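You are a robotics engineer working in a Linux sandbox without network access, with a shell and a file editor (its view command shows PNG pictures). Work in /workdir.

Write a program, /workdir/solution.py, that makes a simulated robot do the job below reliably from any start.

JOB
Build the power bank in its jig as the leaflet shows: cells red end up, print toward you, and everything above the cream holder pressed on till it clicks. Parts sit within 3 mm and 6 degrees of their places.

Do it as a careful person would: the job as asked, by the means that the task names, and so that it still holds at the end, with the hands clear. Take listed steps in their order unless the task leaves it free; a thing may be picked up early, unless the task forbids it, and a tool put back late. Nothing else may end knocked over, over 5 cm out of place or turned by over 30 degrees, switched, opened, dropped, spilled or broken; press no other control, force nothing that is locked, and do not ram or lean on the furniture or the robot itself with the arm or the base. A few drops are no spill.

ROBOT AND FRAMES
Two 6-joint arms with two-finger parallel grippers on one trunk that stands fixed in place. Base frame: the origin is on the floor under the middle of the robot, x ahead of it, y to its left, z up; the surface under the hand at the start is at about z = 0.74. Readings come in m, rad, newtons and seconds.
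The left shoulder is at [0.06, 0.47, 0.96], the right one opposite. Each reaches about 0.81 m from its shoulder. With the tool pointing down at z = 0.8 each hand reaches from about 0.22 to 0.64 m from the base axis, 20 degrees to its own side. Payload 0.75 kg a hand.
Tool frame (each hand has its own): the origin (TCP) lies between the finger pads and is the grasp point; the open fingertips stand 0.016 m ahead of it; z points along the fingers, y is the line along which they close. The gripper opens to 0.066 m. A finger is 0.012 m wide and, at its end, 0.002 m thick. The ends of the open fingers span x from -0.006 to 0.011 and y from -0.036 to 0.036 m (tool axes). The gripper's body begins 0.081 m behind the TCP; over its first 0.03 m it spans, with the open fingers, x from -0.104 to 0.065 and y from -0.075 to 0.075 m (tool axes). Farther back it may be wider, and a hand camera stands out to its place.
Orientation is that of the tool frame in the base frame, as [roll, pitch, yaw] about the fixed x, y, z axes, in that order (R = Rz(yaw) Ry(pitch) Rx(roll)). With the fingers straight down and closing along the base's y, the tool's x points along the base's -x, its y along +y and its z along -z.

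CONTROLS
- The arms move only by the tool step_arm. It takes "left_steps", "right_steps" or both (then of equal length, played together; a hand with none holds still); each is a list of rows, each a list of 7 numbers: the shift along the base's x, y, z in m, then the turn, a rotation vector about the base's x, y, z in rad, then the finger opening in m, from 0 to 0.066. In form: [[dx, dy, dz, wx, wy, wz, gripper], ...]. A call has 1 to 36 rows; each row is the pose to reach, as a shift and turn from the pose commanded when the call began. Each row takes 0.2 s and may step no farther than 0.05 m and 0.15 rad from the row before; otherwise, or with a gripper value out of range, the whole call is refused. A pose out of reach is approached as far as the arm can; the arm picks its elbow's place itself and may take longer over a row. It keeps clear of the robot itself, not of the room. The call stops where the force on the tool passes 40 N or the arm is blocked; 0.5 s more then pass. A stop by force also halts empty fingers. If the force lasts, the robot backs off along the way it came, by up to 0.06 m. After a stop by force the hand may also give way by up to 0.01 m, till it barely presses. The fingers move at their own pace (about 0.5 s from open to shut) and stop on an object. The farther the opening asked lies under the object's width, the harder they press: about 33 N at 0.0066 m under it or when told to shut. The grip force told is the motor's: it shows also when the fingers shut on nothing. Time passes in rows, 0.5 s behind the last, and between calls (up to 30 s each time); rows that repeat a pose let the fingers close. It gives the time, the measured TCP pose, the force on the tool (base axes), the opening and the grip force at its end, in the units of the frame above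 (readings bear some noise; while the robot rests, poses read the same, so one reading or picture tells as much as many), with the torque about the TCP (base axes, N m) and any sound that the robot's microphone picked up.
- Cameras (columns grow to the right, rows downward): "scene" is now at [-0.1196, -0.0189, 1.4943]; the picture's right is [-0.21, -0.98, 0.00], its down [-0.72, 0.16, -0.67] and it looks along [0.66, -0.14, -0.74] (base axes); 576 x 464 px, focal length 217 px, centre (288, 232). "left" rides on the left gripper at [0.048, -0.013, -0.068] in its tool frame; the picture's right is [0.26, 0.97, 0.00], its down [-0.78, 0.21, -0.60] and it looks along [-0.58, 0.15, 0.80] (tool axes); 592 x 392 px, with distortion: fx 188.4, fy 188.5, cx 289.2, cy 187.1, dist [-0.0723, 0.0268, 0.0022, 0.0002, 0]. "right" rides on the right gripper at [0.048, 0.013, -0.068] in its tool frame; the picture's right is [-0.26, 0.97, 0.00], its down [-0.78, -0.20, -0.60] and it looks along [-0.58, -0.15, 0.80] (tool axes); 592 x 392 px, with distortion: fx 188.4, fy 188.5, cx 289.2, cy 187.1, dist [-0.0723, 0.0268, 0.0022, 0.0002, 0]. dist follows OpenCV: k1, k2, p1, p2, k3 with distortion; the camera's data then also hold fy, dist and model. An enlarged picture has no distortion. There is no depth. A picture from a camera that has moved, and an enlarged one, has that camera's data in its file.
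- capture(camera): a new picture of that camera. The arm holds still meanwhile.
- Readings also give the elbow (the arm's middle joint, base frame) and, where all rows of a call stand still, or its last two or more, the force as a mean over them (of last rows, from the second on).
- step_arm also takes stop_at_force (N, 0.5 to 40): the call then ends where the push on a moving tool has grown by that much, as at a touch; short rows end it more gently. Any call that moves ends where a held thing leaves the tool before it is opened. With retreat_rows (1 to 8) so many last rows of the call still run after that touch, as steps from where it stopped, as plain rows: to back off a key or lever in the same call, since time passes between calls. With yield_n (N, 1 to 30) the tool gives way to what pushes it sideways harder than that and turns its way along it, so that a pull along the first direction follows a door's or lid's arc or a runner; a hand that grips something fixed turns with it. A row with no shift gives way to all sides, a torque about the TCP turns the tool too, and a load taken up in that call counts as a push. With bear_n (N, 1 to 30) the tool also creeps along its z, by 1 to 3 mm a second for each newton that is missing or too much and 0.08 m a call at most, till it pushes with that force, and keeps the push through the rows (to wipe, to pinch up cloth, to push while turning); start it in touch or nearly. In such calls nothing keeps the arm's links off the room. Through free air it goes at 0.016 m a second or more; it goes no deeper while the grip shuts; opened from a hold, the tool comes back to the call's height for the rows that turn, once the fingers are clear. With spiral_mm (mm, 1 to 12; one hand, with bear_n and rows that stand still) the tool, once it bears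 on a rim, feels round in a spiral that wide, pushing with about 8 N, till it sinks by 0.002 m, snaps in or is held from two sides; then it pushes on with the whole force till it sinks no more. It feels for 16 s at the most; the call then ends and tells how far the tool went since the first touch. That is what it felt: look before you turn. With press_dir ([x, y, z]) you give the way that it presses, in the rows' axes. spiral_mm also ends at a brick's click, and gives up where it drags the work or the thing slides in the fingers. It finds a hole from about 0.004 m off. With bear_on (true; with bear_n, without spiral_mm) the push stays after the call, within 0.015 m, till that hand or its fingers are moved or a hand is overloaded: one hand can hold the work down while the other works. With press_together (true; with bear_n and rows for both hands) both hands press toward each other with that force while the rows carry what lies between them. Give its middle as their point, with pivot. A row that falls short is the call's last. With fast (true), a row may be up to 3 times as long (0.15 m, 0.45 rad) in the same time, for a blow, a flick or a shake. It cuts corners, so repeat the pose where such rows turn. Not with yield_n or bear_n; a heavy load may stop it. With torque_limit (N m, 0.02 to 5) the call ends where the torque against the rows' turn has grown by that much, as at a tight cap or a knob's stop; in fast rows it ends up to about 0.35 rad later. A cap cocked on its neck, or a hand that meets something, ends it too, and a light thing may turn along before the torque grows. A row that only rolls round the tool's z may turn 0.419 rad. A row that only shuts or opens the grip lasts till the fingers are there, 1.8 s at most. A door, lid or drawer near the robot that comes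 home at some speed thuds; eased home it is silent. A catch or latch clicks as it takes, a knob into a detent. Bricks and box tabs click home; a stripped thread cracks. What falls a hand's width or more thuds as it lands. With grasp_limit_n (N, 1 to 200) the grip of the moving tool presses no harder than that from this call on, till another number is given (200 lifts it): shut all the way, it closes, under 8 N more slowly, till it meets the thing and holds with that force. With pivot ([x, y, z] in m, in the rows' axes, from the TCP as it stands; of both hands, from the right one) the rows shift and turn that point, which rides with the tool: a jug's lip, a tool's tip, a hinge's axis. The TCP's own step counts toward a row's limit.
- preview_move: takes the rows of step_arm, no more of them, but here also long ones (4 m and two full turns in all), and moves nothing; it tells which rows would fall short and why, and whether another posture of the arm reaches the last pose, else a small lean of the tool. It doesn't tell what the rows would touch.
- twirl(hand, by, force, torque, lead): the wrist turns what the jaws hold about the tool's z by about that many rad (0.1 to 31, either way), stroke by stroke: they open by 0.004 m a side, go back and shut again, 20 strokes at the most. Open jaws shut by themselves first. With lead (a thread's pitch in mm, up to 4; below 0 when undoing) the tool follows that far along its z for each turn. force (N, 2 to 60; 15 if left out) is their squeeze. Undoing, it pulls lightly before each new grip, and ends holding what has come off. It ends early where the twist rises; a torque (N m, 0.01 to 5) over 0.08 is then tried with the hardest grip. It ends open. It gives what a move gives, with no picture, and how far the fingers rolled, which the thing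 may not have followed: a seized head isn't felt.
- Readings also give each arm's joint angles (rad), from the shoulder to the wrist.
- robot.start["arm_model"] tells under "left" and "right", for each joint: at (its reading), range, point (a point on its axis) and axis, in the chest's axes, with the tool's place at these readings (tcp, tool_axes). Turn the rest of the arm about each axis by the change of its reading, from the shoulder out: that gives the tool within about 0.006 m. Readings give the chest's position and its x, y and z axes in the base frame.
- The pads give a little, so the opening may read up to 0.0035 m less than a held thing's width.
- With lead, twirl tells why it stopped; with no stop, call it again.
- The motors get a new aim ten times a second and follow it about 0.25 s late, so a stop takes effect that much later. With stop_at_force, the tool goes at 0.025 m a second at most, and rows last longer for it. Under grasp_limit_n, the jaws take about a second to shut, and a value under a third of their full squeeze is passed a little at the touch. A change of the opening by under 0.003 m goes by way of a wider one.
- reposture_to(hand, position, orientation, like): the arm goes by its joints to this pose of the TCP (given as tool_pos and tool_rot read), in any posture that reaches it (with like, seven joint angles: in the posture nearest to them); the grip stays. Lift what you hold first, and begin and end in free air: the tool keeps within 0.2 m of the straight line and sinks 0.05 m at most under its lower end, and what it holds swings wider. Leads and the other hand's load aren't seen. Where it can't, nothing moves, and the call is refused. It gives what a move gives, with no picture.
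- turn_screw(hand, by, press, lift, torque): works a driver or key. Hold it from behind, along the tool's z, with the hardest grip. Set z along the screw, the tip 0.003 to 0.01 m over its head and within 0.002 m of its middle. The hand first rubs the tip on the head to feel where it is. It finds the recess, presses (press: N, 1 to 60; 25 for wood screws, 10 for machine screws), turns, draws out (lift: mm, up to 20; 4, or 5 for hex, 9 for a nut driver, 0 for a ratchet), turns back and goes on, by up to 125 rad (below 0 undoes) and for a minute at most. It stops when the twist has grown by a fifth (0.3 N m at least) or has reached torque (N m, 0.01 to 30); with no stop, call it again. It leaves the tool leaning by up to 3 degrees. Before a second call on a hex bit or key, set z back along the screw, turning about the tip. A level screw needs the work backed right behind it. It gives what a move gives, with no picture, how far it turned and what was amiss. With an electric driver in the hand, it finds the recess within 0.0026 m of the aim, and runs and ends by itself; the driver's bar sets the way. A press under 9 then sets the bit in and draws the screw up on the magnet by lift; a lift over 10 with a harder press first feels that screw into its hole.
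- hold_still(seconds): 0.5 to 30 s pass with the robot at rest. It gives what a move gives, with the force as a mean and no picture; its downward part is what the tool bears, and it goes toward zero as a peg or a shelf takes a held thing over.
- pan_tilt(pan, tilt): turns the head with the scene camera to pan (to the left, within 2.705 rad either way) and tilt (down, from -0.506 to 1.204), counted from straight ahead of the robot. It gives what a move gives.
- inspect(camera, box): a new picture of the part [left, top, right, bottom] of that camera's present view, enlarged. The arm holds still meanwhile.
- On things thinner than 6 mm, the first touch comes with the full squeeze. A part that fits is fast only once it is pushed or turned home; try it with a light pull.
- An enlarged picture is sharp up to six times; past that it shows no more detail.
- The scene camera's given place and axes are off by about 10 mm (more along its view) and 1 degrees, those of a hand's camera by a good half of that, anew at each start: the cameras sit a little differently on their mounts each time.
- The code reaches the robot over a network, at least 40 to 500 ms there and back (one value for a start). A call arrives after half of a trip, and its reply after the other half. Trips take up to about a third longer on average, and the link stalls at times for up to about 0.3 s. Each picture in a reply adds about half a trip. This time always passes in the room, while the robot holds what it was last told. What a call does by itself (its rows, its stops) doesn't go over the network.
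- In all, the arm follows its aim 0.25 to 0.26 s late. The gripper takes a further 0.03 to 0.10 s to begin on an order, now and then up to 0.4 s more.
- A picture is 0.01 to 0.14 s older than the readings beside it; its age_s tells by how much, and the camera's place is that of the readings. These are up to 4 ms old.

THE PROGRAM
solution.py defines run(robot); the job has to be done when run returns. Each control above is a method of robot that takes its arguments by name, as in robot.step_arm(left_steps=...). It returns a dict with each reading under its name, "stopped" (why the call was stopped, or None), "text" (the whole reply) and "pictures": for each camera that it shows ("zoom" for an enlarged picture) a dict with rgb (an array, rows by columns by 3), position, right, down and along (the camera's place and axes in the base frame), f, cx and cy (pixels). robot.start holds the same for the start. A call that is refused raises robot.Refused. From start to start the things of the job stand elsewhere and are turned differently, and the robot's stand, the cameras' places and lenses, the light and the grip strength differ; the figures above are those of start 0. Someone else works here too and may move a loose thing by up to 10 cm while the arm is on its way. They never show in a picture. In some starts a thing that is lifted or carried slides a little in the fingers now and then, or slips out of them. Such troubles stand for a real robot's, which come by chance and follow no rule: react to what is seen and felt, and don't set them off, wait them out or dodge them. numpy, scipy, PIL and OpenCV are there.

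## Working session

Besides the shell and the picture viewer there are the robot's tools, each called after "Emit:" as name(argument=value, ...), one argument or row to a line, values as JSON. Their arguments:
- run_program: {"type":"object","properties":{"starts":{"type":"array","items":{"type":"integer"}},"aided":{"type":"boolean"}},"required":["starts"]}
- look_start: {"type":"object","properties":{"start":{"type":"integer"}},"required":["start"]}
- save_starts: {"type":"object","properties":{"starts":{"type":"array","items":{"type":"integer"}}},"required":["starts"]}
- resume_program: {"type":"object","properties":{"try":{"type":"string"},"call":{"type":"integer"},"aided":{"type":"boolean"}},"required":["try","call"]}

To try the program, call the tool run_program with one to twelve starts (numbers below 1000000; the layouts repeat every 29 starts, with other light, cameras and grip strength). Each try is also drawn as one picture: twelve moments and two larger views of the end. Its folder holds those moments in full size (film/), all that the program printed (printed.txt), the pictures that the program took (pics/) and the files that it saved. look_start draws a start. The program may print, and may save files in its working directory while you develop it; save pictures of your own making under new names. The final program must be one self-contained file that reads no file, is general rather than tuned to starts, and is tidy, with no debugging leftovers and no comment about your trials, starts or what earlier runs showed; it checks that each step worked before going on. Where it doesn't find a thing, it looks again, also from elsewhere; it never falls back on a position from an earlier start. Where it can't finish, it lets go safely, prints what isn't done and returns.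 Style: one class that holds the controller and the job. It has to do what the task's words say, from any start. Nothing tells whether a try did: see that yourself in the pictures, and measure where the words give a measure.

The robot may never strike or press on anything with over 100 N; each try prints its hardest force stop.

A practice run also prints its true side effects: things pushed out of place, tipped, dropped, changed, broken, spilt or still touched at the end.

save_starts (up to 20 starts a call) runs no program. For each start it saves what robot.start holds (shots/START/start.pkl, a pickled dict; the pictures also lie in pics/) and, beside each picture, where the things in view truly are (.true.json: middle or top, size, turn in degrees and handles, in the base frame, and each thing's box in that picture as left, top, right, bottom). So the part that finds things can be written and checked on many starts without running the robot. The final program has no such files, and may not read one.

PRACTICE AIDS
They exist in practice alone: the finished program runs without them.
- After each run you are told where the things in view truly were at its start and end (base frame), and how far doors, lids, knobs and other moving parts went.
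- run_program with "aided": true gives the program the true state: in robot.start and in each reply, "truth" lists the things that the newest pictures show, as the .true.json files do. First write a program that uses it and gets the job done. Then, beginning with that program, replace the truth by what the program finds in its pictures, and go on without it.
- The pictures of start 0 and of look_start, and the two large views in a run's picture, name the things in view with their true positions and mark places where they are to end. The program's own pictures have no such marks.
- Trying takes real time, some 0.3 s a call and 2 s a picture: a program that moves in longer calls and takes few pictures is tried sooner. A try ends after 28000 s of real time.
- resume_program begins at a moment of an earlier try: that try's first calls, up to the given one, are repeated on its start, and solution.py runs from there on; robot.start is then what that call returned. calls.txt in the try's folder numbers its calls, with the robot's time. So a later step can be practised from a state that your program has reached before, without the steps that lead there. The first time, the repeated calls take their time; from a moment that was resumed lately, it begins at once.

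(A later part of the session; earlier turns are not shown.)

```bash
cd /workdir/dev; cat tr.py; ./py tr.py 035_start4 board,display,lid,button 885 1050 | cut -c1-220; ./py tr.py 035_start14 board,display,lid,button 870 1095 | cut -c1-220
```

```text
"""tr.py run name n0 n1 : truth of things named so (mm, X = -y - 65, Y = x - 622.5, z-748)"""
import pickle,sys,numpy as np
L,V=pickle.load(open('/workdir/runs/%s/log.pkl'%sys.argv[1],'rb'))
last=None
for e in L:
    if int(sys.argv[3])<=e['n']<=int(sys.argv[4]) and 'truth' in e:
        s=' | '.join('%g %g %g y%g t%g'%(round(-t['centre'][1]*1e3-65),round(t['centre'][0]*1e3-623),round(t['centre'][2]*1e3-748),t['yaw'],t['tilt']) for t in e['truth'] if any(k in t['name'] for k in sys.argv[2].split(',')))
        if s!=last: print(e['n'],e['call'][:7],s)
        last=s
885 step_ar 0 -1 79 y-89 t1 | 24 -1 84 y-85 t1 | 0 -2 98 y-90 t1
886 step_ar 1 -1 79 y-89 t0 | 25 -1 84 y-85 t0 | 1 -2 98 y-90 t1
887 step_ar 1 -1 79 y-89 t0 | 25 0 84 y-85 t0 | 1 -1 97 y-90 t0
893 inspect 1 -1 79 y-89 t0 | 25 0 84 y-85 t0 | 1 -1 97 y-90 t0 | 436 -69 -1 y-145 t0
907 step_ar 1 -1 79 y-89 t0 | 25 0 84 y-85 t0 | 1 -1 97 y-90 t0 | 437 -69 0 y-144 t0
908 step_ar 1 -1 79 y-89 t0 | 25 0 84 y-85 t0 | 1 -1 97 y-90 t0 | 437 -68 40 y-145 t0
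909 inspect 1 -1 79 y-89 t0 | 25 0 84 y-85 t0 | 1 -1 97 y-90 t0 | 436 -67 40 y-144 t1
910 repostu 1 -1 79 y-89 t0 | 25 0 84 y-85 t0 | 1 -1 97 y-90 t0 | 262 8 61 y79 t52
911 repostu 1 -1 79 y-89 t0 | 25 0 84 y-85 t0 | 1 -1 97 y-90 t0 | 153 17 80 y19 t36
912 repostu 1 -1 79 y-89 t0 | 25 0 84 y-85 t0 | 1 -1 97 y-90 t0 | 42 0 123 y-40 t7
913 step_ar 1 -1 79 y-89 t0 | 25 0 84 y-85 t0 | 1 -1 97 y-90 t0 | 41 1 114 y-40 t7
914 inspect 1 -1 79 y-89 t0 | 25 0 84 y-85 t0 | 1 -1 97 y-90 t0 | 41 1 115 y-40 t7
915 step_ar 1 -1 79 y-89 t0 | 25 0 84 y-85 t0 | 1 -1 97 y-90 t0 | 43 -2 108 y-40 t7
916 step_ar 1 -1 79 y-89 t0 | 25 0 84 y-85 t0 | 1 -1 97 y-90 t0 | 41 -1 98 y-40 t3
917 step_ar 1 -1 79 y-89 t0 | 25 0 84 y-85 t0 | 1 -1 97 y-90 t0 | 42 -1 98 y-40 t2
918 step_ar 1 -1 79 y-89 t0 | 25 0 84 y-85 t0 | 1 -1 97 y-90 t0 | 42 0 96 y-31 t2
928 step_ar 0 -1 79 y-89 t0 | 24 0 84 y-85 t0 | 0 -1 97 y-90 t0 | 42 0 96 y-26 t4
929 step_ar 0 -1 79 y-89 t0 | 24 0 84 y-85 t0 | 0 -1 97 y-90 t0 | 42 0 91 y-26 t13
930 step_ar 0 -1 79 y-89 t0 | 24 0 84 y-85 t0 | 0 -1 97 y-90 t0 | 42 0 91 y-28 t14
931 step_ar 0 -1 79 y-89 t0 | 24 0 84 y-85 t0 | 0 -1 97 y-90 t0 | 42 -1 91 y-29 t15
932 step_ar 1 -1 79 y-89 t0 | 25 0 84 y-85 t0 | 1 -1 97 y-90 t0 | 42 -1 91 y-30 t15
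933 step_ar 1 -1 79 y-89 t0 | 25 0 84 y-85 t0 | 1 -1 97 y-90 t0 | 42 0 91 y-30 t10
934 step_ar 1 -1 79 y-89 t0 | 25 0 84 y-85 t0 | 1 -1 97 y-90 t0 | 42 0 92 y-29 t4
940 step_ar 0 -1 79 y-89 t0 | 24 0 84 y-85 t0 | 0 -1 97 y-90 t0 | 42 0 92 y-30 t2
941 step_ar 0 -1 79 y-89 t0 | 25 0 84 y-85 t0 | 0 0 97 y-90 t0 | 42 0 91 y-30 t2
942 step_ar 0 0 79 y-89 t0 | 24 0 84 y-85 t0 | 0 0 97 y-90 t0 | 42 0 92 y-30 t1
943 step_ar 1 -1 78 y-89 t0 | 24 0 83 y-86 t0 | 0 0 97 y-90 t0 | 42 0 93 y-31 t0
949 step_ar 0 0 79 y-89 t3 | 24 0 83 y-86 t3 | 0 0 97 y-90 t0 | 42 0 92 y-31 t2
950 step_ar 0 0 79 y-89 t3 | 24 0 83 y-86 t3 | 0 0 97 y-90 t0 | 42 0 91 y-31 t3
951 step_ar 0 0 79 y-90 t4 | 24 0 83 y-86 t4 | 0 0 97 y-90 t0 | 42 0 91 y-31 t4
952 step_ar 0 0 80 y-90 t5 | 24 0 83 y-86 t5 | 0 0 97 y-90 t0 | 42 0 91 y-31 t4
953 step_ar 0 -1 80 y-90 t7 | 25 -1 82 y-87 t7 | 1 -1 99 y-90 t1 | 43 -1 90 y-31 t6
954 step_ar 0 -1 81 y-91 t8 | 25 -1 82 y-87 t8 | 2 -1 99 y-90 t1 | 43 -2 89 y-31 t6
955 step_ar 1 -1 81 y-91 t8 | 25 -2 82 y-88 t8 | 2 -1 99 y-91 t1 | 44 -2 89 y-31 t7
956 step_ar 1 -1 81 y-91 t9 | 25 -2 82 y-88 t9 | 2 -2 99 y-91 t1 | 44 -3 89 y-31 t7
957 step_ar 1 -2 81 y-91 t10 | 25 -2 82 y-88 t10 | 2 -2 99 y-91 t1 | 44 -3 89 y-31 t8
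958 step_ar 0 -1 81 y-89 t8 | 25 0 83 y-86 t8 | 2 -1 99 y-89 t1 | 43 0 90 y-33 t6
959 step_ar 1 -1 80 y-89 t0 | 25 0 85 y-86 t0 | 1 -1 99 y-89 t0 | 42 0 94 y-33 t0
964 step_ar 1 -1 80 y-89 t0 | 25 0 85 y-86 t0 | 0 0 98 y-89 t0 | 42 0 94 y-33 t0
965 step_ar 1 -1 80 y-89 t0 | 25 0 85 y-86 t0 | 1 0 99 y-89 t0 | 42 0 94 y-33 t0
966 step_ar 1 0 80 y-89 t0 | 25 0 85 y-86 t0 | 0 0 98 y-89 t0 | 42 0 94 y-33 t0
967 step_ar 0 0 80 y-89 t0 | 24 0 85 y-86 t0 | 0 1 98 y-89 t0 | 42 0 94 y-33 t0
968 step_ar 0 0 80 y-89 t0 | 24 0 85 y-86 t0 | 0 1 98 y-89 t0 | 42 1 94 y-33 t0
969 step_ar 0 0 80 y-89 t0 | 24 0 85 y-86 t0 | 0 0 98 y-89 t0 | 42 1 94 y-33 t0
970 step_ar 0 0 80 y-89 t0 | 24 0 85 y-86 t0 | 0 0 98 y-89 t0 | 42 0 94 y-33 t0
971 step_ar 0 0 80 y-89 t0 | 24 0 85 y-86 t0 | 0 0 97 y-89 t0 | 42 0 94 y-33 t0
972 step_ar 0 -1 80 y-89 t0 | 25 0 85 y-86 t0 | 0 0 97 y-89 t0 | 42 0 94 y-33 t0
973 step_ar 1 -1 80 y-89 t0 | 25 -1 85 y-86 t0 | 1 -1 97 y-89 t0 | 42 -1 94 y-33 t0
974 step_ar 1 -1 80 y-89 t0 | 25 -1 84 y-86 t0 | 1 -1 97 y-89 t0 | 43 -1 94 y-33 t0
975 step_ar 1 -1 80 y-89 t0 | 25 0 85 y-86 t0 | 0 -1 97 y-89 t0 | 42 0 94 y-33 t0
982 step_ar 0 -1 80 y-89 t0 | 24 0 85 y-86 t0 | 0 0 97 y-89 t0 | 42 0 94 y-33 t0
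983 step_ar 0 0 80 y-89 t0 | 24 0 85 y-86 t0 | 0 0 97 y-89 t0 | 42 0 94 y-33 t0
984 step_ar 0 0 80 y-89 t0 | 24 0 85 y-86 t0 | 0 0 97 y-90 t0 | 42 0 94 y-33 t0
987 step_ar 0 -1 80 y-89 t1 | 24 -1 85 y-86 t1 | 0 -2 98 y-89 t1 | 42 -1 94 y-33 t1
988 step_ar 1 -3 81 y-89 t2 | 25 -3 85 y-86 t2 | 0 -3 98 y-89 t2 | 42 -3 95 y-33 t2
989 step_ar 1 -3 81 y-89 t2 | 25 -3 86 y-86 t2 | 0 -4 98 y-89 t2 | 42 -3 95 y-33 t2
990 step_ar 1 -4 81 y-89 t2 | 25 -4 86 y-86 t2 | 1 -5 99 y-89 t2 | 42 -4 95 y-33 t2
991 step_ar 1 -1 80 y-89 t0 | 25 0 85 y-86 t0 | 0 -1 97 y-89 t0 | 42 0 94 y-33 t0
998 step_ar 0 0 80 y-89 t0 | 24 0 85 y-86 t0 | 0 -1 97 y-89 t0 | 42 0 94 y-33 t0
1001 step_ar 0 0 80 y-89 t3 | 24 0 83 y-86 t3 | 0 -1 97 y-89 t0 | 42 1 92 y-32 t3
1002 step_ar 0 0 80 y-89 t4 | 24 0 83 y-85 t4 | 0 -1 97 y-89 t0 | 42 0 91 y-32 t3
1003 step_ar 0 -1 79 y-89 t4 | 25 0 83 y-86 t4 | 0 -1 97 y-89 t0 | 43 0 91 y-33 t3
1004 step_ar 0 -1 79 y-89 t4 | 25 -1 83 y-86 t4 | 1 -1 97 y-89 t0 | 43 -1 91 y-33 t3
1005 step_ar 1 -1 79 y-90 t4 | 25 -1 83 y-86 t5 | 1 -1 97 y-89 t0 | 43 -1 91 y-33 t3
1006 step_ar 1 -2 79 y-90 t4 | 25 -1 83 y-86 t5 | 1 -1 97 y-89 t0 | 43 -1 91 y-33 t3
1007 step_ar 1 -2 79 y-90 t5 | 25 -2 82 y-86 t5 | 1 -1 97 y-89 t0 | 43 -1 91 y-33 t3
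1008 step_ar 1 -2 80 y-90 t6 | 25 -2 82 y-86 t6 | 1 -2 98 y-89 t1 | 43 -2 90 y-33 t4
1009 step_ar 1 -2 80 y-90 t6 | 25 -2 83 y-87 t6 | 2 -2 98 y-90 t1 | 44 -3 91 y-34 t5
1010 step_ar 0 0 79 y-90 t3 | 24 0 83 y-87 t3 | 1 -1 99 y-91 t0 | 43 -1 92 y-34 t3
1011 step_ar 1 -1 80 y-90 t0 | 25 -1 85 y-87 t0 | 1 -1 99 y-91 t0 | 42 -1 94 y-34 t0
1023 step_ar 1 -2 80 y-90 t1 | 25 -2 85 y-87 t1 | 1 -2 99 y-91 t1 | 42 -2 95 y-34 t1
1025 step_ar 1 -2 80 y-90 t1 | 25 -2 85 y-87 t1 | 1 -3 99 y-91 t1 | 43 -3 95 y-34 t1
1026 step_ar 1 -2 80 y-90 t1 | 25 -3 85 y-87 t1 | 1 -3 99 y-91 t1 | 43 -3 95 y-34 t1
1027 step_ar 1 -3 81 y-90 t1 | 25 -3 85 y-87 t1 | 1 -3 99 y-91 t1 | 43 -3 95 y-34 t1
1028 step_ar 1 -1 80 y-90 t0 | 25 -1 85 y-87 t0 | 1 -1 99 y-91 t0 | 42 -1 94 y-34 t0
1038 step_ar 1 -1 80 y-90 t0 | 25 -1 85 y-87 t0 | 1 -1 99 y-91 t0 | 43 -1 94 y-34 t0
1041 step_ar 1 -1 80 y-90 t0 | 25 -1 85 y-87 t0 | 1 -1 99 y-91 t0 | 43 -2 94 y-34 t0
1042 step_ar 1 -1 80 y-90 t0 | 25 -2 85 y-87 t0 | 1 -1 99 y-91 t0 | 43 -2 94 y-34 t0
1043 step_ar 1 -2 80 y-90 t0 | 25 -2 85 y-87 t0 | 1 -2 99 y-91 t0 | 43 -2 94 y-34 t0
1044 step_ar 1 -1 80 y-90 t0 | 25 -1 85 y-87 t0 | 1 -1 99 y-91 t0 | 42 -1 94 y-34 t0
870 step_ar 0 0 79 y-91 t0 | 24 0 84 y-88 t0 | 0 0 97 y-91 t0 | 43 -2 107 y102 t6
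871 step_ar 0 0 79 y-91 t0 | 24 0 84 y-88 t0 | 0 0 97 y-91 t0 | 42 -1 113 y102 t5
872 step_ar 0 0 79 y-91 t0 | 24 0 84 y-88 t0 | 0 0 97 y-91 t0 | 41 -3 110 y102 t5
873 step_ar 0 0 79 y-91 t0 | 24 0 84 y-88 t0 | 0 0 97 y-91 t0 | 41 -3 106 y102 t5
874 step_ar 0 0 79 y-91 t0 | 24 0 84 y-88 t0 | 0 0 97 y-91 t0 | 41 0 97 y102 t2
875 step_ar 0 0 79 y-91 t0 | 24 0 84 y-88 t0 | 0 0 97 y-91 t0 | 42 -1 94 y99 t0
883 step_ar 0 0 79 y-91 t0 | 24 0 84 y-88 t0 | 0 0 97 y-91 t0 | 41 -1 94 y99 t2
884 step_ar 0 0 79 y-91 t0 | 24 0 84 y-88 t0 | 0 0 97 y-91 t0 | 42 -1 93 y99 t2
885 step_ar 0 0 80 y-91 t4 | 24 -1 83 y-88 t4 | 0 0 97 y-91 t0 | 42 -1 91 y98 t4
886 step_ar 0 0 80 y-90 t0 | 24 0 85 y-87 t0 | 0 0 97 y-91 t0 | 42 0 94 y100 t0
892 step_ar 0 0 80 y-90 t3 | 24 0 83 y-87 t3 | 0 0 97 y-91 t0 | 42 0 92 y100 t3
893 step_ar 0 0 79 y-90 t3 | 24 0 83 y-87 t3 | 0 0 97 y-91 t0 | 42 0 91 y100 t3
894 step_ar 0 0 79 y-90 t4 | 24 0 83 y-87 t4 | 0 0 97 y-91 t0 | 42 0 91 y100 t3
895 step_ar 0 0 80 y-91 t5 | 24 -1 83 y-87 t5 | 0 0 97 y-91 t0 | 42 -1 91 y99 t4
896 step_ar 0 -1 80 y-91 t7 | 24 -1 82 y-88 t7 | 1 -1 99 y-91 t1 | 43 -2 90 y99 t5
897 step_ar 0 -1 80 y-92 t7 | 25 -2 82 y-88 t7 | 1 -1 99 y-91 t2 | 43 -2 90 y99 t6
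898 step_ar 0 -1 81 y-92 t8 | 25 -2 82 y-88 t8 | 2 -1 99 y-91 t2 | 43 -3 89 y99 t6
899 step_ar 0 0 80 y-91 t6 | 25 -1 83 y-88 t6 | 1 0 99 y-90 t0 | 43 -1 90 y99 t5
900 step_ar 0 -1 80 y-90 t0 | 24 -1 85 y-87 t0 | 1 -1 99 y-90 t0 | 42 -1 94 y100 t0
907 step_ar 0 0 80 y-90 t0 | 24 0 85 y-87 t0 | 0 0 98 y-90 t0 | 42 0 94 y100 t0
911 step_ar 0 0 80 y-90 t0 | 24 0 85 y-87 t0 | 0 0 97 y-90 t0 | 42 0 94 y100 t0
912 step_ar 1 -1 80 y-90 t0 | 25 -1 85 y-87 t0 | 0 -1 97 y-90 t0 | 42 -1 94 y100 t0
913 step_ar 1 -1 80 y-90 t0 | 25 -1 84 y-87 t0 | 1 -1 97 y-90 t0 | 42 -1 94 y100 t0
914 step_ar 0 0 80 y-90 t0 | 24 0 85 y-86 t0 | 0 0 97 y-90 t0 | 42 0 94 y100 t0
915 step_ar 0 0 80 y-90 t0 | 24 0 85 y-87 t0 | 0 0 97 y-90 t0 | 42 0 94 y100 t0
921 step_ar 0 0 80 y-89 t3 | 24 0 83 y-86 t3 | 0 0 97 y-90 t0 | 42 1 92 y100 t3
922 step_ar 0 0 79 y-89 t3 | 24 0 83 y-86 t3 | 0 0 97 y-90 t0 | 42 1 92 y100 t3
923 step_ar 0 0 79 y-89 t4 | 24 0 83 y-86 t4 | 0 0 97 y-90 t0 | 42 0 91 y100 t3
925 step_ar 0 -1 79 y-90 t4 | 24 0 83 y-86 t4 | 0 0 97 y-90 t0 | 42 0 91 y100 t3
926 step_ar 0 -1 79 y-90 t4 | 24 -1 83 y-87 t4 | 0 -1 97 y-90 t0 | 42 -1 91 y100 t3
927 step_ar 0 -1 79 y-90 t4 | 25 -1 82 y-87 t4 | 0 -1 97 y-90 t0 | 43 -1 91 y100 t3
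928 step_ar 0 0 79 y-89 t4 | 24 0 83 y-86 t4 | 0 -1 97 y-90 t0 | 42 0 91 y101 t4
929 step_ar 0 0 80 y-89 t0 | 24 0 85 y-86 t0 | 0 -1 97 y-90 t0 | 42 0 94 y101 t0
936 step_ar 0 0 80 y-89 t0 | 24 0 85 y-86 t0 | 0 0 97 y-90 t0 | 42 0 94 y101 t0
939 step_ar 0 0 80 y-89 t0 | 24 0 85 y-86 t0 | 0 -1 97 y-90 t0 | 42 0 94 y101 t0
940 step_ar 1 -1 80 y-89 t0 | 25 0 85 y-86 t0 | 0 -1 97 y-90 t0 | 42 0 94 y101 t0
941 step_ar 1 -1 80 y-89 t0 | 25 0 85 y-86 t0 | 0 -1 97 y-89 t0 | 42 0 94 y101 t0
942 step_ar 1 -2 80 y-89 t1 | 25 -1 85 y-86 t1 | 1 -2 98 y-89 t1 | 42 -1 94 y101 t1
943 step_ar 1 -1 80 y-89 t0 | 25 0 85 y-86 t0 | 1 -1 97 y-89 t0 | 42 0 94 y101 t0
959 step_ar 1 -1 80 y-89 t0 | 25 -1 85 y-86 t0 | 1 -1 97 y-89 t0 | 43 0 94 y101 t0
961 step_ar 1 -1 80 y-89 t0 | 25 0 85 y-86 t0 | 1 -1 97 y-89 t0 | 42 0 94 y101 t0
973 step_ar 1 -1 80 y-89 t0 | 25 0 85 y-86 t0 | 0 -1 97 y-89 t0 | 42 0 94 y101 t0
974 step_ar 1 -1 80 y-89 t0 | 25 0 85 y-86 t0 | 1 -1 97 y-89 t0 | 42 0 94 y101 t0
975 step_ar 1 -1 80 y-89 t1 | 25 -1 85 y-86 t1 | 1 -2 98 y-89 t1 | 42 -1 94 y101 t1
976 step_ar 1 -2 80 y-89 t1 | 25 -1 85 y-86 t1 | 1 -2 98 y-89 t1 | 42 -1 94 y101 t1
977 step_ar 1 -2 80 y-89 t1 | 25 -2 85 y-86 t1 | 1 -3 98 y-89 t1 | 43 -2 95 y101 t1
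978 step_ar 1 -3 80 y-89 t1 | 25 -2 85 y-86 t1 | 1 -3 98 y-89 t1 | 43 -2 95 y101 t1
979 step_ar 1 -1 80 y-89 t0 | 25 0 85 y-86 t0 | 1 -1 97 y-89 t0 | 42 0 94 y101 t0
990 step_ar 0 -1 80 y-89 t2 | 25 0 84 y-85 t2 | 1 -1 97 y-89 t0 | 42 0 93 y101 t2
991 step_ar 0 -1 79 y-89 t3 | 25 0 83 y-86 t3 | 1 -1 97 y-89 t0 | 43 0 92 y101 t3
992 step_ar 0 -1 79 y-89 t4 | 25 0 83 y-85 t4 | 1 -1 97 y-89 t0 | 43 0 91 y101 t3
993 step_ar 0 -1 80 y-89 t5 | 25 -1 83 y-86 t5 | 1 -1 97 y-90 t0 | 43 -1 91 y100 t4
994 step_ar 0 -1 80 y-90 t5 | 25 -1 83 y-86 t5 | 1 -1 97 y-90 t0 | 43 -1 91 y100 t4
995 step_ar 1 -1 80 y-91 t7 | 25 -2 82 y-87 t7 | 2 -1 99 y-91 t1 | 44 -2 90 y100 t6
996 step_ar 1 -2 81 y-91 t8 | 25 -2 82 y-88 t8 | 2 -1 99 y-91 t1 | 44 -3 89 y100 t6
997 step_ar 1 -2 81 y-91 t8 | 25 -2 82 y-88 t8 | 2 -2 99 y-91 t1 | 44 -3 89 y100 t7
998 step_ar 1 -2 81 y-91 t9 | 25 -2 82 y-88 t9 | 2 -2 99 y-91 t1 | 44 -3 89 y100 t7
999 step_ar 1 -1 81 y-90 t7 | 25 -1 83 y-87 t7 | 2 -1 99 y-89 t1 | 43 -1 90 y101 t5
1000 step_ar 1 -1 80 y-90 t0 | 25 -1 85 y-87 t0 | 1 -1 99 y-89 t0 | 42 -1 94 y101 t0
1007 step_ar 1 -1 80 y-90 t0 | 25 -1 85 y-86 t0 | 0 0 98 y-89 t0 | 42 0 94 y101 t0
1008 step_ar 1 -1 80 y-90 t0 | 25 0 85 y-86 t0 | 0 0 98 y-89 t0 | 42 0 94 y101 t0
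1012 step_ar 1 -1 80 y-90 t0 | 25 -1 85 y-87 t0 | 1 -1 97 y-89 t0 | 42 -1 94 y101 t0
1014 step_ar 1 -1 80 y-90 t0 | 25 -1 84 y-87 t0 | 1 -1 97 y-89 t0 | 43 -1 94 y101 t0
1016 step_ar 1 1 80 y-90 t1 | 25 1 85 y-87 t1 | 1 1 98 y-89 t1 | 42 1 95 y101 t1
1017 step_ar 1 -1 80 y-90 t0 | 25 -1 85 y-87 t0 | 1 -1 97 y-90 t0 | 42 -1 94 y101 t0
1023 step_ar 0 0 80 y-89 t2 | 24 0 84 y-86 t2 | 0 -1 97 y-90 t0 | 42 0 93 y101 t2
1024 step_ar 0 0 79 y-89 t3 | 24 0 83 y-86 t3 | 0 -1 97 y-90 t0 | 42 0 91 y101 t3
1025 step_ar 0 -1 79 y-89 t4 | 25 0 83 y-86 t4 | 0 -1 97 y-90 t0 | 43 0 91 y101 t3
1026 step_ar 0 -1 79 y-89 t4 | 25 -1 83 y-86 t4 | 1 -1 97 y-90 t0 | 43 0 91 y101 t3
1027 step_ar 0 -1 79 y-90 t4 | 25 -1 83 y-86 t4 | 1 -1 97 y-90 t0 | 43 -1 91 y101 t3
1028 step_ar 1 -1 79 y-90 t4 | 25 -1 83 y-86 t4 | 1 -1 97 y-90 t0 | 43 -1 91 y101 t3
1029 step_ar 1 -2 79 y-90 t4 | 25 -2 82 y-87 t4 | 1 -1 97 y-90 t0 | 43 -2 91 y101 t3
1030 step_ar 1 -2 79 y-90 t4 | 25 -2 82 y-87 t5 | 1 -1 97 y-90 t0 | 43 -2 91 y101 t3
1031 step_ar 1 -2 79 y-90 t5 | 25 -2 82 y-87 t5 | 1 -1 97 y-89 t0 | 43 -2 91 y101 t3
1032 step_ar 1 0 81 y-91 t8 | 26 0 83 y-87 t8 | 3 1 99 y-90 t1 | 44 0 90 y100 t8
1033 step_ar 1 -1 80 y-89 t0 | 25 -1 85 y-86 t0 | 1 -1 99 y-89 t0 | 42 0 94 y101 t0
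1044 step_ar 1 -1 80 y-89 t0 | 25 -1 85 y-86 t0 | 0 -1 98 y-90 t0 | 42 0 94 y101 t0
1045 step_ar 1 -1 80 y-89 t0 | 25 -1 85 y-86 t0 | 1 -1 98 y-90 t0 | 42 0 94 y101 t0
1046 step_ar 1 -1 80 y-89 t0 | 25 -1 85 y-86 t0 | 1 -1 98 y-90 t0 | 43 0 94 y101 t0
1048 step_ar 1 -1 80 y-89 t0 | 25 -1 85 y-86 t0 | 1 -2 98 y-90 t0 | 43 -1 94 y101 t0
1049 step_ar 1 -1 80 y-89 t0 | 25 -1 85 y-86 t0 | 1 -1 97 y-89 t0 | 42 -1 94 y101 t0
1050 step_ar 1 -1 80 y-89 t0 | 25 -1 85 y-86 t0 | 1 -1 97 y-89 t0 | 43 -1 94 y101 t0
1052 step_ar 1 -1 80 y-89 t0 | 25 -1 85 y-86 t0 | 1 -2 97 y-89 t0 | 43 -1 94 y101 t0
1053 step_ar 1 -1 80 y-89 t0 | 25 -1 85 y-86 t0 | 1 -1 97 y-90 t0 | 42 0 94 y101 t0
1061 step_ar 1 -1 80 y-89 t0 | 25 -1 85 y-86 t0 | 1 -1 97 y-89 t0 | 42 0 94 y101 t0
1065 step_ar 1 -1 80 y-89 t0 | 25 -1 85 y-86 t0 | 1 -1 97 y-90 t0 | 42 -1 94 y101 t0
1067 step_ar 1 -1 80 y-89 t0 | 25 -1 85 y-86 t0 | 1 -1 97 y-90 t0 | 43 -1 94 y101 t0
1069 step_ar 1 -1 80 y-89 t0 | 25 -1 84 y-86 t0 | 1 -1 97 y-90 t0 | 43 -1 94 y101 t0
1070 step_ar 1 -1 80 y-89 t0 | 25 0 85 y-86 t0 | 1 -1 97 y-90 t0 | 42 0 94 y101 t0
1071 step_ar 1 -1 80 y-89 t0 | 25 -1 85 y-86 t0 | 1 -1 97 y-90 t0 | 42 -1 94 y101 t0
1082 step_ar 1 -1 80 y-89 t0 | 25 -1 85 y-86 t0 | 1 -1 97 y-90 t0 | 42 0 94 y101 t0
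1085 step_ar 1 -1 80 y-89 t0 | 25 -1 85 y-86 t0 | 1 -1 97 y-90 t0 | 42 -1 94 y101 t0
1087 step_ar 1 -2 80 y-89 t0 | 25 -1 85 y-86 t0 | 1 -2 97 y-90 t0 | 43 -1 94 y101 t0
1088 step_ar 1 -2 80 y-89 t1 | 25 -2 85 y-86 t1 | 1 -3 98 y-89 t1 | 43 -2 94 y101 t1
1089 step_ar 1 -2 80 y-89 t1 | 25 -2 85 y-86 t1 | 1 -3 98 y-89 t1 | 43 -2 95 y101 t1
1090 step_ar 1 -3 81 y-89 t2 | 25 -3 86 y-86 t2 | 1 -4 98 y-89 t2 | 43 -4 95 y101 t2
1091 step_ar 1 -1 80 y-89 t0 | 25 -1 85 y-86 t0 | 1 -1 97 y-90 t0 | 42 -1 94 y101 t0
1092 step_ar 1 -1 80 y-89 t0 | 25 -1 85 y-86 t0 | 1 -1 97 y-90 t0 | 42 0 94 y101 t0
```

```bash
cd /workdir/runs; for s in 1 2 5 6 7 8 10; do echo "--- $s"; awk '/^== /{on=($0 ~ /button/)} on' 035_start$s/log.txt | grep "peck\|sunk\|seated\|press\|  F \|SOUND\|lowest" | sed 's/  */ /g; s/heard //; s/SOUND/S/; s/lowest \([0-9.]*\).*/low \1/' | cut -c1-100 | head -14 | tr '\n' ';'; echo; done
```

```text
--- 1
 low 0.003125; peck 936 [0. 0.] 1.3 [-1.3 0.9 13.7] [1.1 1. 5.6] [-12. -8. -3.] [14.3, 8.0, 0.1]; sunk [1.4 0.9 5.7] [1. 5. 1.] [12.2, 8.3, -0.7]; seated 0.82 [-1.8 -3. 4.1 31.1 -6.4 -0.3]; seated 0.75 [ -1.4 -0.7 4.6 147.7 22.6 2. ]; press tilt 25 roll 0 touch [-0.6 2.1 2.7]; F 3 [0.2 1.5 2. ] [7.3, 3.6, 12.2]; F 6 [0.4 0.7 1.4] [8.1, 5.3, 12.7]; S 952 pop, pop; F 9 [-5.5 -9.2 -7.8] [4.3, 5.2, 10.8]; S 953 snap; F 12 [ -4. -11.3 -12.2] [-2.4, 0.8, 11.2]; seated 0.59 [ 6.6 7.3 3.8 262. 85.4 -1.8]; seated 0.18 [ 6.6 7.3 3.8 262. 85.4 -1.8];
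--- 2
 low 0.001875; peck 850 [0. 0.] 0.9 [-2.4 -0.4 13.7] [0.6 0.4 2.3] [-21. -14. 7.] [14.8, 10.4, -2.0]; sunk [0.7 0.4 2.3] [-1. 0. -1.] [14.7, 9.4, -1.5]; seated 0.97 [-0.1 0.2 3.1 -3.2 1.6 -0. ]; press tilt 25 roll 0 touch [-2. 1.2 -1.3]; S 863 snap; F 3 [-1.2 0.5 -2.6] [-5.9, -3.6, 6.4]; seated 0.85 [-0. -0. -0. -1.9 -0.3 0.7];
--- 5
 low 0.00375; peck 869 [0. 0.] 0.9 [-1.5 0.6 14.9] [0. 1. 3.9] [-19. -13. -3.] [14.2, 8.6, -0.5]; sunk [-0.4 1.2 4.2] [-4. -1. 3.] [14.9, 8.5, -1.5]; seated 0.97 [ 0.1 0.1 3.6 -1.8 7. -0. ]; press tilt 33 roll 0 touch [ 0.3 0.6 -0.1]; S 879 snap; F 3 [ 0.7 1.1 -1.1] [3.9, 2.3, 9.5]; seated 0.79 [-0. -0.1 -0. 2.4 2.1 0. ];
--- 6
 low 0.001875; peck 910 [0. 0.] 1.6 [-2.5 -1. 13.7] [ 1.4 -0.2 1.9] [-23. -17. -0.] [14.3, 8.5, -0.4]; seated 0.96 [-0.1 0.1 2.5 -2.4 1.6 0. ]; press tilt 33 roll 0 touch [-1.4 1.1 0.3]; S 921 snap; F 3 [-0.5 -0. -1.1] [-4.9, -3.9, 6.3]; seated 0.83 [ 0. -0.1 0. 1.4 2.3 -0. ];
--- 7
 low 0.00375; peck 880 [0. 0.] 0.8 [-1.3 -0.4 14.2] [ 0. -0.2 4. ] [-17. -11. -1.] [13.1, 9.1, -1.2]; sunk [ 0.1 -0.3 4.1] [-2. -0. -2.] [12.6, 9.0, -2.1]; seated 0.89 [ 0.2 0.1 3.2 -0.8 10.8 0. ]; press tilt 25 roll 0 touch [-0.8 2.4 -0.5]; S 893 snap; F 3 [-0.4 1.8 -2. ] [9.9, 5.0, 9.8]; seated 0.85 [-0.1 -0.1 0.2 2.1 -0.4 -0.1];
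--- 8
 low 0.003125; peck 812 [0. 0.] 2.6 [ 0.2 0.1 16. ] [0.7 0.3 8.6] [-15. -12. -0.] [11.2, 7.8, 2.6]; peck 819 [-0.2 -0.2] 1.4 [-1.2 -0.8 16. ] [ 0.6 -0.6 4.2] [-13. -11. 2.] [15.0, 9.4, -1.0]; sunk [ 0.8 -0.6 3.9] [1. 2. 2.] [15.7, 9.3, -0.7]; seated 0.94 [ 0.2 0.7 3.4 -15.9 10. 0. ]; press tilt 33 roll 0 touch [-0.9 1. 0.1]; S 829 snap; F 3 [-0.4 1.1 -1.4] [1.9, -0.9, 8.4]; seated 0.88 [ 0.1 0.1 0.4 5. 1.3 -0.2];
--- 10
 low 0.004375; peck 944 [0. 0.] 0.9 [-1.9 0.3 16.5] [ 0.8 -0.3 5.7] [-17. -11. -2.] [12.9, 8.1, 0.4]; sunk [0.7 0. 5.5] [3. 3. 3.] [13.4, 6.7, -1.0]; seated 0.96 [ 0.1 0.2 3.6 -3.7 6.4 0. ]; press tilt 25 roll 0 touch [-0.6 0.8 -0.8]; S 954 snap; F 3 [-0.1 0.3 -2.5] [2.7, 1.2, 10.6]; seated 0.85 [-0.1 -0.1 -0.1 1.3 -1.9 0.1];
```

```bash
cd /workdir/runs; for s in 2 4 5 6 7 8 10 12 14; do echo "--- $s"; awk '/^== /{on=($0 ~ /plug/)} on' 035_start$s/log.txt | grep "^==\|jab\|seated\|press\|  F \|SOUND\|Snag" | sed 's/  */ /g; s/heard //; s/SOUND/S/; s/ call.*//; s/^ \(F [0-9]*\) \[ *[^ ]* *[^ ]* *\([^ ]*\) *\].*/\1:\2/; s/ press tilt \([0-9]*\) roll [0-9]* touch/P\1/; s/ seated [0-9.]* \[ *[^ ]* *[^ ]* *\([^ ]*\) .*/seat \1/; s/ jab [0-9]* \[[^]]*\] [0-9.]* \[[^]]*\] \(\[[^]]*\]\).*/jab\1/' | head -70 | tr '\n' ';' | sed 's/;==/\n==/g'; echo; done
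```

```text
--- 2
== plug [-37. 0. 84.];jab[1.3 0.5 6.1]; S 892 snap;F 4:1.8;seat 0.9
== plug [ 3. 0. 84.];jab[0.8 0.6 5.3];F 4:1.7; S 926 snap;F 7:-0.4; S 927 pop;seat 1.4; S 938 snap;P33 [-0.8 1.4 -0.1];seat -0.1
== plug [-17. 0. 84.];jab[0.3 0.8 7.5];F 4:4.7;F 7:3.6;F 10:3.4;seat 4.6;P41 [-1.4 0.7 0.9];F 3:0.1;F 6:-1.7; S 994 snap;F 9:-4.;seat 0.4;
--- 4
== plug [-37. 0. 84.];jab[2.1 0.2 9. ]; S 1084 snap;F 4:3.2;seat 4.
== plug [ 3. 0. 84.];jab[-0.6 -0.9 5.7];F 4:4.1;F 7:3.8;F 10:3.4;seat 3.8;P33 [-1.5 1.3 0.5];F 3:-0.3;F 6:-2.4;F 9:-2.6;F 12:-2.8;seat 1.5; S 1153 snap;P33 [-0.9 1.7 -0.2];seat 0.9
== plug [-17. 0. 84.];jab[0.2 0.6 3.9];F 4:2.3;F 7:2.;F 10:1.4; S 1201 pop; S 1202 snap;seat 2.6;P33 [-0.2 1.4 1.1]; S 1213 snap;F 3:-1.6;seat 0.4;
--- 5
== plug [-37. 0. 84.];jab[ 0.2 -0.2 6.5]; S 915 snap;F 4:1.5;seat 0.5
== plug [ 3. 0. 84.];jab[ 0.8 -0.2 6.3];F 4:4.; S 957 snap;F 7:1.7;seat 1.1
== plug [-17. 0. 84.];jab[0.1 0.1 6.4];F 4:4.4;F 7:2.1; S 1031 snap; S 1032 pop;seat 0.5; S 1041 snap;P41 [-0.4 1. 1.8];seat 0.1;
--- 6
== plug [-37. 0. 84.];jab[2. 0.3 6.7];F 4:4.7; S 961 snap;F 7:0.5; S 962 pop;seat 0.8;P41 [-1.4 0.8 0.8];F 3:0.5;F 6:0.5;F 9:0.4;F 12:0.3;seat 0.;P33 [ 0.4 0. -0.8];F 3:-2.;F 6:-2.;F 9:-2.4;F 12:-2.7; S 992 pop;seat 0.2;seat 0.2;seat 0.1;P25 [-0.7 2. 1.6];F 3:1.5;F 6:1.4;F 9:1.3;F 12:1.5; S 1011 snap;seat 0.;seat 0.6;seat 0.3;seat 0.5;P33 [-0.4 1.1 3.7];F 3:3.3;F 6:3.;F 9:3.;F 12:2.9;seat 0.4;P33 [-0.1 1.5 -0.7];F 3:-1.2;F 6:-1.6;F 9:-2.;F 12:-2.3;seat 0.3;P33 [-0.4 1.2 1. ];F 3:0.9;F 6:0.8;F 9:0.7;F 12:0.6;F 15:0.5;F 18:0.5;seat 0.7;P41 [-1.1 1.2 1.4];F 3:1.;F 6:1.2;F 9:1.;F 12:0.9;F 15:0.9;F 18:0.8;seat 0.7;seat 0.7;seat 0.8;P41 [-0.2 1.6 0.7];F 3:0.5;F 6:0.2;F 9:0.2;F 12:0.2;F 15:0.2;F 18:-0.1;seat 0.8;
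--- 7
== plug [-37. 0. 84.];jab[-0. -0.7 5.9];F 4:2.1; S 928 snap;F 7:0.4;seat 0.3
== plug [ 3. 0. 84.];jab[ 0.2 -0.5 6. ];F 4:3.9;F 7:3.; S 967 snap;F 10:-0.4;seat 1.4
== plug [-17. 0. 84.];jab[ 1.2 -0.1 12.5];Snag: the right arm was stopped.;jab[-0.5 -1.1 6.4];F 4:2.2; S 1116 pop;seat 3.3; S 1125 snap;P41 [-1.5 2. 1.2]; S 1126 snap;F 3:-1.5;seat 0.2;
--- 8
== plug [-37. 0. 84.];jab[0.2 0.2 5.6]; S 892 snap;F 4:0.3;seat 0.6
== plug [ 3. 0. 84.];jab[0.6 0. 4.9];F 4:3.5;F 7:2.3; S 934 snap;F 10:-0.7;seat -0.3
== plug [-17. 0. 84.];jab[ 1. -0.7 5.7];F 4:3.7;seat 2.6;P41 [-0. 2.4 2.2]; S 1048 snap;F 3:-0.6;seat 0.2;
--- 10
== plug [-37. 0. 84.];jab[1.9 1.1 5.7];F 4:5.4; S 993 snap;F 7:0.8;seat 0.9
== plug [ 3. 0. 84.];jab[-0.6 -1. 3.7];F 4:3.6; S 1038 snap;F 7:-0.4;seat -0.5
== plug [-17. 0. 84.];jab[1. 1.2 5.6];F 4:4.1;F 7:3.4;F 10:3.;seat 3.;P41 [-1.4 0.8 0.6];F 3:-0.5; S 1090 snap;F 6:-2.7;seat 0.1;
--- 12
== plug [-37. 0. 84.];jab[0.7 0.9 5.9]; S 1268 snap;F 4:4.4;seat 3.3
== plug [ 3. 0. 84.];jab[ 0.6 -0. 6. ];F 4:3.9; S 1308 snap;F 7:-0.1;seat 0.5
== plug [-17. 0. 84.];jab[0.4 0.1 6.4];F 4:4.2; S 1342 snap;F 7:1.3;seat 0.5;
--- 14
== plug [-37. 0. 84.];jab[ 1.9 0.7 10. ];F 4:9.1;F 7:8.4;F 10:7.3;seat 4.7;seat 4.4;Snag: the plug is not in its seat.;jab[1.8 0.5 6.7]; S 1173 snap;F 4:4.1;seat 4.5
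== plug [ 3. 0. 84.];jab[0.3 0. 5. ]; S 1209 snap;F 4:1.7;seat 0.5
== plug [-17. 0. 84.];jab[ 0.7 -0.3 6. ];F 4:2.5;seat 2.8;P41 [-0.5 1.3 1.8]; S 1255 snap;F 3:-1.1;seat 0.5;
```

```bash
cd /workdir/dev; for a in "5 718 728" "7 744 760" "12 767 782" "14 714 728"; do set -- $a; echo "--- $1"; awk '/^== /{on=($0 ~ /display/)} on' ../runs/035_start$1/log.txt | grep "peck\|sunk\|seated\|press\|  F \|SOUND\|lowest" | sed 's/  */ /g; s/heard //; s/SOUND/S/; s/lowest \([0-9.]*\).*/low \1/' | cut -c1-100 | tail -12 | tr '\n' ';'; echo; ./py tr.py 035_start$1 board,display $2 $3; done; echo; for s in 0 1 2 4 5 6 7 8 10 12 14; do for part in board shell lid; do echo -n "$s $part: "; awk -v p=$part '/^== /{on=($0 ~ p)} on' ../runs/035_start$s/log.txt | grep "peck\|seated\|press\|  F \|SOUND" | sed 's/  */ /g; s/heard //; s/SOUND [0-9]*//; s/^ \(F [0-9]*\) \[ *[^ ]* *[^ ]* *\([^ ]*\) *\].*/\1:\2/; s/ press tilt \([0-9]*\) roll [0-9]* touch/P\1/; s/ seated [0-9.]* \[ *[^ ]* *[^ ]* *\([^ ]*\) .*/seat \1/; s/ peck.*/k/' | tr '\n' ';'; echo; done; done
```

```text
--- 5
 low 0.003; S 722 snap; peck 722 [0. 0.] 0.5 [-1.8 -0.3 10.3] [-0.4 -0.2 0.3] [-30. -14. 0.] [6.7, 7.4, -3.8]; S 723 pop; S 724 snap; seated 0.95 [ 0.2 -0.3 0.6 -4.2 -2.9 8.2];
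718 step_ar -1 0 79 y-90 t0 | 20 2 108 y-89 t4
720 step_ar -1 0 79 y-90 t0 | 25 -2 90 y-90 t6
721 step_ar -1 0 79 y-90 t0 | 24 0 94 y-90 t5
722 step_ar -1 1 79 y-90 t0 | 23 0 84 y-90 t1
723 step_ar -1 1 79 y-90 t0 | 23 0 84 y-90 t0
724 step_ar -1 1 79 y-90 t0 | 23 1 84 y-90 t0
--- 7
 low 0.002625; S 747 snap; peck 747 [0. 0.] 0.5 [-1.8 -0.1 12.2] [ 1.2 -1.5 5.8] [-22. -14. 0.] [7.3, 7.4, 0.9]; S 749 pop; seated 0.92 [ 0.6 -0.5 0.8 -4. -3.5 33.4]; S 757 snap; press tilt 33 roll 0 touch [0.1 1.5 1.7]; seated 0.91 [ 0.2 -0.2 0.5 -1.7 -2. 34.8];
744 step_ar -1 0 79 y-90 t0 | 26 0 90 y-90 t5
745 step_ar -1 0 79 y-90 t0 | 23 0 90 y-90 t5
746 step_ar -1 0 79 y-90 t0 | 24 -1 90 y-90 t5
747 step_ar -1 1 79 y-90 t1 | 23 1 84 y-90 t1
748 step_ar -1 1 79 y-90 t0 | 23 1 84 y-90 t0
749 step_ar -1 1 79 y-90 t0 | 24 0 84 y-88 t0
757 step_ar -1 1 79 y-90 t0 | 23 1 84 y-88 t0
--- 12
 low 0.003; S 770 snap; peck 770 [0. 0.] 0.5 [-1.9 0.3 10. ] [-0.8 0.6 1. ] [-23. -13. -5.] [5.6, 5.8, -2.3]; S 771 pop; seated 0.94 [ 0.4 -0.5 1.6 -3. -5.6 50.1]; S 779 snap; press tilt 33 roll 0 touch [-0.6 0.3 0.4]; seated 0.91 [ 0.2 -0.4 0.5 -2.1 -3.7 52.8];
767 step_ar 0 0 79 y-91 t0 | 26 1 96 y-90 t7
769 step_ar 0 0 79 y-91 t0 | 25 -1 93 y-90 t6
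770 step_ar 0 0 79 y-91 t0 | 24 0 84 y-91 t1
771 step_ar 0 0 79 y-91 t0 | 24 0 84 y-91 t0
772 step_ar 0 0 79 y-91 t0 | 24 0 85 y-87 t0
779 step_ar 0 0 79 y-91 t0 | 24 0 84 y-87 t0
--- 14
 low 0.003; peck 716 [0. 0.] 1.1 [-1.2 -0.5 12.7] [0.6 0.6 1.7] [-25. -17. 1.] [7.1, 8.2, -2.9]; S 717 snap; S 718 pop; seated 0.95 [ 0.3 -0.3 0.2 -0.7 -6.3 47.9]; S 725 snap; press tilt 33 roll 0 touch [-0.5 1.1 1.1]; seated 0.91 [ 0.2 -0.2 0.4 -1.7 -0.8 51.9];
714 step_ar 0 0 79 y-91 t0 | 26 0 94 y-90 t6
715 step_ar 0 0 79 y-91 t0 | 25 1 95 y-90 t5
716 step_ar 0 0 79 y-90 t0 | 23 1 85 y-90 t1
717 step_ar -1 1 79 y-91 t0 | 23 0 84 y-90 t0
718 step_ar 0 0 79 y-91 t0 | 24 0 84 y-87 t0
725 step_ar 0 0 79 y-91 t0 | 24 0 84 y-88 t0

0 board: k;seat 1.4;P33 [-0.6 0.6 2. ];  snap;F 3:-0.9;seat 0.3;
0 shell: k;k;seat 0.2;  snap;P25 [-1.1 -0.2 0.6];seat -0.8;
0 lid: k;k;seat 1.2;P33 [-1.1 2.1 0.5];F 3:0.4;F 6:0.1;F 9:-0.2;F 12:-0.3;  snap;F 15:-1.;F 18:-1.3;seat -0.2;
1 board: k;  snap;seat 0.4;
1 shell: 
1 lid: k;  snap;seat -1.9;
2 board:   snap;k;seat 0.1;
2 shell: k;k;seat 0.6;  snap;P25 [-0.5 0.6 0.5];seat -0.6;
2 lid: k;seat 1.6;P33 [-1.5 -0. 1.3];F 3:0.9;F 6:0.5;F 9:0.4;F 12:-0.;  snap;F 15:-0.6;F 18:-0.9;seat 0.1;
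4 board: k;seat 1.4;P33 [ 0.4 1.2 -0.8];  snap;F 3:-2.2;seat 0.3;
4 shell: k;k;seat 0.7;  snap;P25 [-0.7 0.5 -0.2];seat -0.7;
4 lid: k;k;seat 0.9;P33 [-1.1 1.2 1.7];F 3:1.6;F 6:1.2;F 9:1.2;F 12:0.8;  snap;F 15:-0.1;F 18:-0.4;seat 2.9;
5 board: k;seat 1.4;P33 [-1.1 1.5 0.2];  snap;F 3:-1.2;seat 0.3;
5 shell: k;k;seat 0.3;  snap;P25 [ 0. -0.4 1. ];seat -0.9;
5 lid: k;seat 0.7;P33 [-1.1 1.5 1.7];F 3:1.5;F 6:1.4;F 9:1.;  snap;F 12:0.3;F 15:0.2;F 18:0.3;seat 0.4;
6 board: k;seat 1.5;P33 [-1.1 1.3 -0.7];  snap;F 3:-1.7;seat 0.3;
6 shell: k;k;seat 0.7;P25 [-0.3 1.2 1.5];  snap;F 3:0.2;seat -0.8;
6 lid: k;k;seat 1.5;P33 [-1.7 0.9 1.4];F 3:1.1;F 6:1.;F 9:0.8;F 12:0.5;  snap;F 15:-0.3;F 18:-0.5;seat 1.1;
7 board: k;  snap;seat 0.1;
7 shell: k;k;seat 0.5;  snap;P25 [-0.4 1.3 1. ];seat -0.7;
7 lid: k;k;seat 0.3;P33 [-0.8 1.3 0.7];F 3:0.3;F 6:0.2;F 9:-0.2;F 12:-0.6;  snap;F 15:-1.1;F 18:-1.3;seat -0.7;
8 board: k;seat 1.4;P33 [-0.8 0.6 -0.2];  snap;F 3:-1.3;seat 0.3;
8 shell: k;k;seat 0.4;P33 [-2.2 0.4 2.5];  snap;F 3:1.2;seat -0.8;
8 lid: k;k;seat 1.3;P33 [0.4 1.1 1.7];F 3:1.4;F 6:1.3;F 9:1.;F 12:0.5;  snap;F 15:0.3;F 18:-0.1;seat 0.5;
10 board: k;  snap;seat 0.2;
10 shell: k;k;  snap;seat -0.3;
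10 lid: k;seat 1.2;P33 [-2.4 0.5 1.5];F 3:1.1;F 6:0.8;F 9:0.1;  snap;F 12:-0.5;F 15:-0.7;F 18:-1.;seat 1.2;
12 board: k;seat 1.3;  snap;P33 [-0.3 1.4 -1.1];seat 0.4;
12 shell: k;k;seat 0.5;P33 [-1.7 0.7 2. ];  snap;F 3:1.3;seat -0.4;
12 lid: k;seat 0.5;P33 [-0.8 0.2 2. ];F 3:1.8;F 6:1.6;F 9:0.9;  snap;F 12:0.4;F 15:0.4;F 18:0.5;seat 0.5;
14 board: k;  snap;k;seat 0.3;
14 shell: k;k;seat 0.4;  snap;P33 [-1.3 1. 1.7];seat -0.6;
14 lid: k;k;seat 0.7;P33 [0.2 0.7 1.1];F 3:1.1;F 6:0.9;F 9:0.5;  snap;F 12:0.;F 15:-0.3;F 18:-0.2;seat -0.1;
```

```bash
cd /workdir/dev; ./py tr.py 035_start6 board,display,lid,plug 957 995 | cut -c1-150; echo; ./py tr.py 035_start6 board,display,lid,plug 1340 1420 | cut -c1-150 | awk 'NR%3==1';  awk '/^== /{on=($0 ~ /plug.*-17/)} on' ../runs/035_start6/log.txt | grep -v "REFUSED" | cut -c1-150 | head -50
```

```text
957 step_ar 0 0 79 y-90 t0 | 24 0 84 y-90 t0 | 0 0 97 y-90 t0
962 step_ar -1 0 79 y-91 t2 | 23 0 84 y-90 t2 | -1 0 97 y-90 t0
963 step_ar -1 0 79 y-90 t0 | 23 0 83 y-90 t0 | -1 0 97 y-90 t0
964 step_ar 0 0 79 y-90 t0 | 24 0 83 y-89 t0 | -1 0 97 y-90 t0
975 step_ar 0 0 79 y-89 t1 | 24 1 84 y-89 t1 | -1 0 97 y-90 t0
978 step_ar 0 0 79 y-89 t1 | 24 0 84 y-89 t1 | 0 0 97 y-90 t0
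979 step_ar 0 0 79 y-90 t2 | 24 0 84 y-90 t2 | 0 0 97 y-90 t0
980 step_ar 0 0 79 y-90 t0 | 24 0 84 y-89 t0 | 0 0 97 y-90 t0
981 step_ar 0 0 78 y-90 t0 | 24 0 83 y-90 t0 | 0 0 97 y-90 t0
987 step_ar -1 0 79 y-90 t2 | 24 0 83 y-89 t2 | 0 0 97 y-90 t0
988 step_ar -1 0 80 y-89 t4 | 24 0 83 y-89 t4 | 0 0 97 y-90 t0
989 step_ar -1 0 80 y-90 t4 | 24 0 83 y-89 t4 | 0 0 97 y-90 t0
990 step_ar -1 0 80 y-90 t5 | 24 0 83 y-90 t5 | 0 0 97 y-90 t0
991 step_ar -1 -1 80 y-90 t5 | 24 -1 83 y-90 t5 | 0 0 97 y-90 t0
992 step_ar 0 0 80 y-90 t5 | 24 0 83 y-90 t5 | 0 0 99 y-90 t0
993 step_ar 0 0 80 y-89 t0 | 24 0 85 y-89 t0 | 0 0 99 y-90 t0

1340 inspect 1 -1 80 y-89 t0 | 25 -1 85 y-89 t0 | 1 -1 97 y-90 t0
1371 step_ar 1 -2 80 y-90 t0 | 25 -2 85 y-89 t0 | 1 -1 97 y-90 t0
1375 step_ar 1 0 80 y-90 t0 | 25 0 85 y-90 t0 | 1 -1 97 y-90 t0
== plug [-17.   0.  84.] call 1380 real 2319
   examined plug 1.52 [ 0.5 -0.4 -0.3 -9.9  3.9 10.2] tilt 3
  chart [12.3 16.8]
  pick 16.8 right [-0.     3.818 19.611] 0.016
   1391 far 0.80/64 [-0.4 -0.7  1. ] [-37.  -1.  -1.] sd [0.5 0.9 0.5] [10.  8. 16.]
   1393 near 0.83/64 [ 0.  -0.5 -0.1] [-2. -1.  0.] sd [0.3 0.6 0.3] [ 9.  7. 13.]
   1399 at  [-0.9  0.9  0.8] [  3. -10.  12.] 
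   opening 14.6 for 16.0
   1402 in hand 0.75/60 [-2.6 -0.6 -0.1] [ 53. -88.  -1.] sd [0.3 0.6 0.3] [10.  8. 19.]
  move right seat 10.4
   lowest 0.0035 [-1.1 -0.6 -0.4 -0.4 -0.4 -0.1  0.4  0.9  1.4]
   1412 stack right 0.65/297 [ 1.1 -0.3  0.9] [-1.  3.  1.] sd [0.2 0.4 0.2] [3. 2. 3.]
   1412   thing 0.71/62 [-0.1 -0.8 -1.4] [-7.  0. -2.] sd [0.2 0.6 0.3] [10.  7. 13.]
   1413 stack left 0.70/248 [-0.5 -0.8 -0.2] [-2.  0. -0.] sd [0.4 0.4 0.2] [4. 3. 1.]
   1413   thing 0.73/54 [ 0.5  0.6 -0.3] [-44. -56.  34.] sd [1.5 0.3 0.9] [ 8. 18. 10.]
   jab 1416 [0. 0.] 0.2 [0.6 0.1 9. ] [1.  0.9 5.2] [-2.  0.  5.]
    F 4 [0.6 1.2 4.6] [-12.  13.  -5.] [-0.6, -2.1, 7.9]
    F 7 [0.1 1.5 4.1] [-23.  25. -10.] [-3.5, -3.7, 11.1]
    F 10 [-1.8  2.7  3.1] [-42.  39. -25.] [-5.6, -6.5, 14.4]
   1423 stack right 0.62/216 [-0.3 -0.   0.2] [-1.  1. -1.] sd [0.3 0.6 0.2] [4. 3. 4.]
   1423   thing 0.78/48 [-0.9 -0.1  2.6] [ 23.  76. -69.] sd [0.3 0.6 0.4] [19. 17. 21.]
   seated 0.78 [ -0.9  -0.1   4.5  22.6  75.6 -68.8]
   press tilt 41 roll 0 touch [0.  1.2 0.4]
    F 3 [ 2.2  1.5 -1.3] [-5.6, -2.7, 9.3]
    F 6 [ 2.4  1.1 -1.7] [4.2, 2.6, 12.1]
    F 9 [ 2.5  0.9 -1.6] [7.6, 7.1, 13.5]
    F 12 [ 3.3  0.2 -1.9] [3.7, 2.2, 17.3]
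   1435 stack right 0.58/223 [-0.1 -0.4  0.6] [-0.  1.  0.] sd [0.3 0.5 0.3] [4. 3. 3.]
   1435   thing 0.94/52 [-3.2  0.3  1.4] [-54. 328.  23.] sd [0.5 0.8 0.6] [15. 12. 14.]
   seated 0.94 [ -3.2   0.3   3.7 -53.9 327.9  23.2]
   1438 stack left 0.67/299 [-0.5  0.5  0. ] [-1. -0.  1.] sd [0.5 0.3 0.2] [3. 2. 2.]
   1438   thing 0.69/42 [-0.   0.   0.1] [-3. -2. 12.] sd [0.6 0.4 0.4] [20. 11. 14.]
   seated 0.69 [ -3.2   0.3   3.8 -58.7 326.1  34.6]
Snag: the plug is not in its seat.
  chart [12.3 16.8]
  pick inf
Snag: there is no way to take the plug.
  chart [12.3 16.8]
  pick inf
Snag: there is no way to take the plug.
  chart [12.3 16.8]
  pick inf
Snag: there is no way to take the plug.
  chart [12.3 16.8]
  pick inf
Snag: there is no way to take the plug.
  chart [12.3 16.8]
  pick inf
Snag: there is no way to take the plug.
cell:53 cell:62 cell:55 cell:29 cell:50 cell:51 cell:50 cell:48 holder:49 rail:64 rail:76 board:82 display:43 shell:60 lid:53 button:53 plug:418 plug:
```

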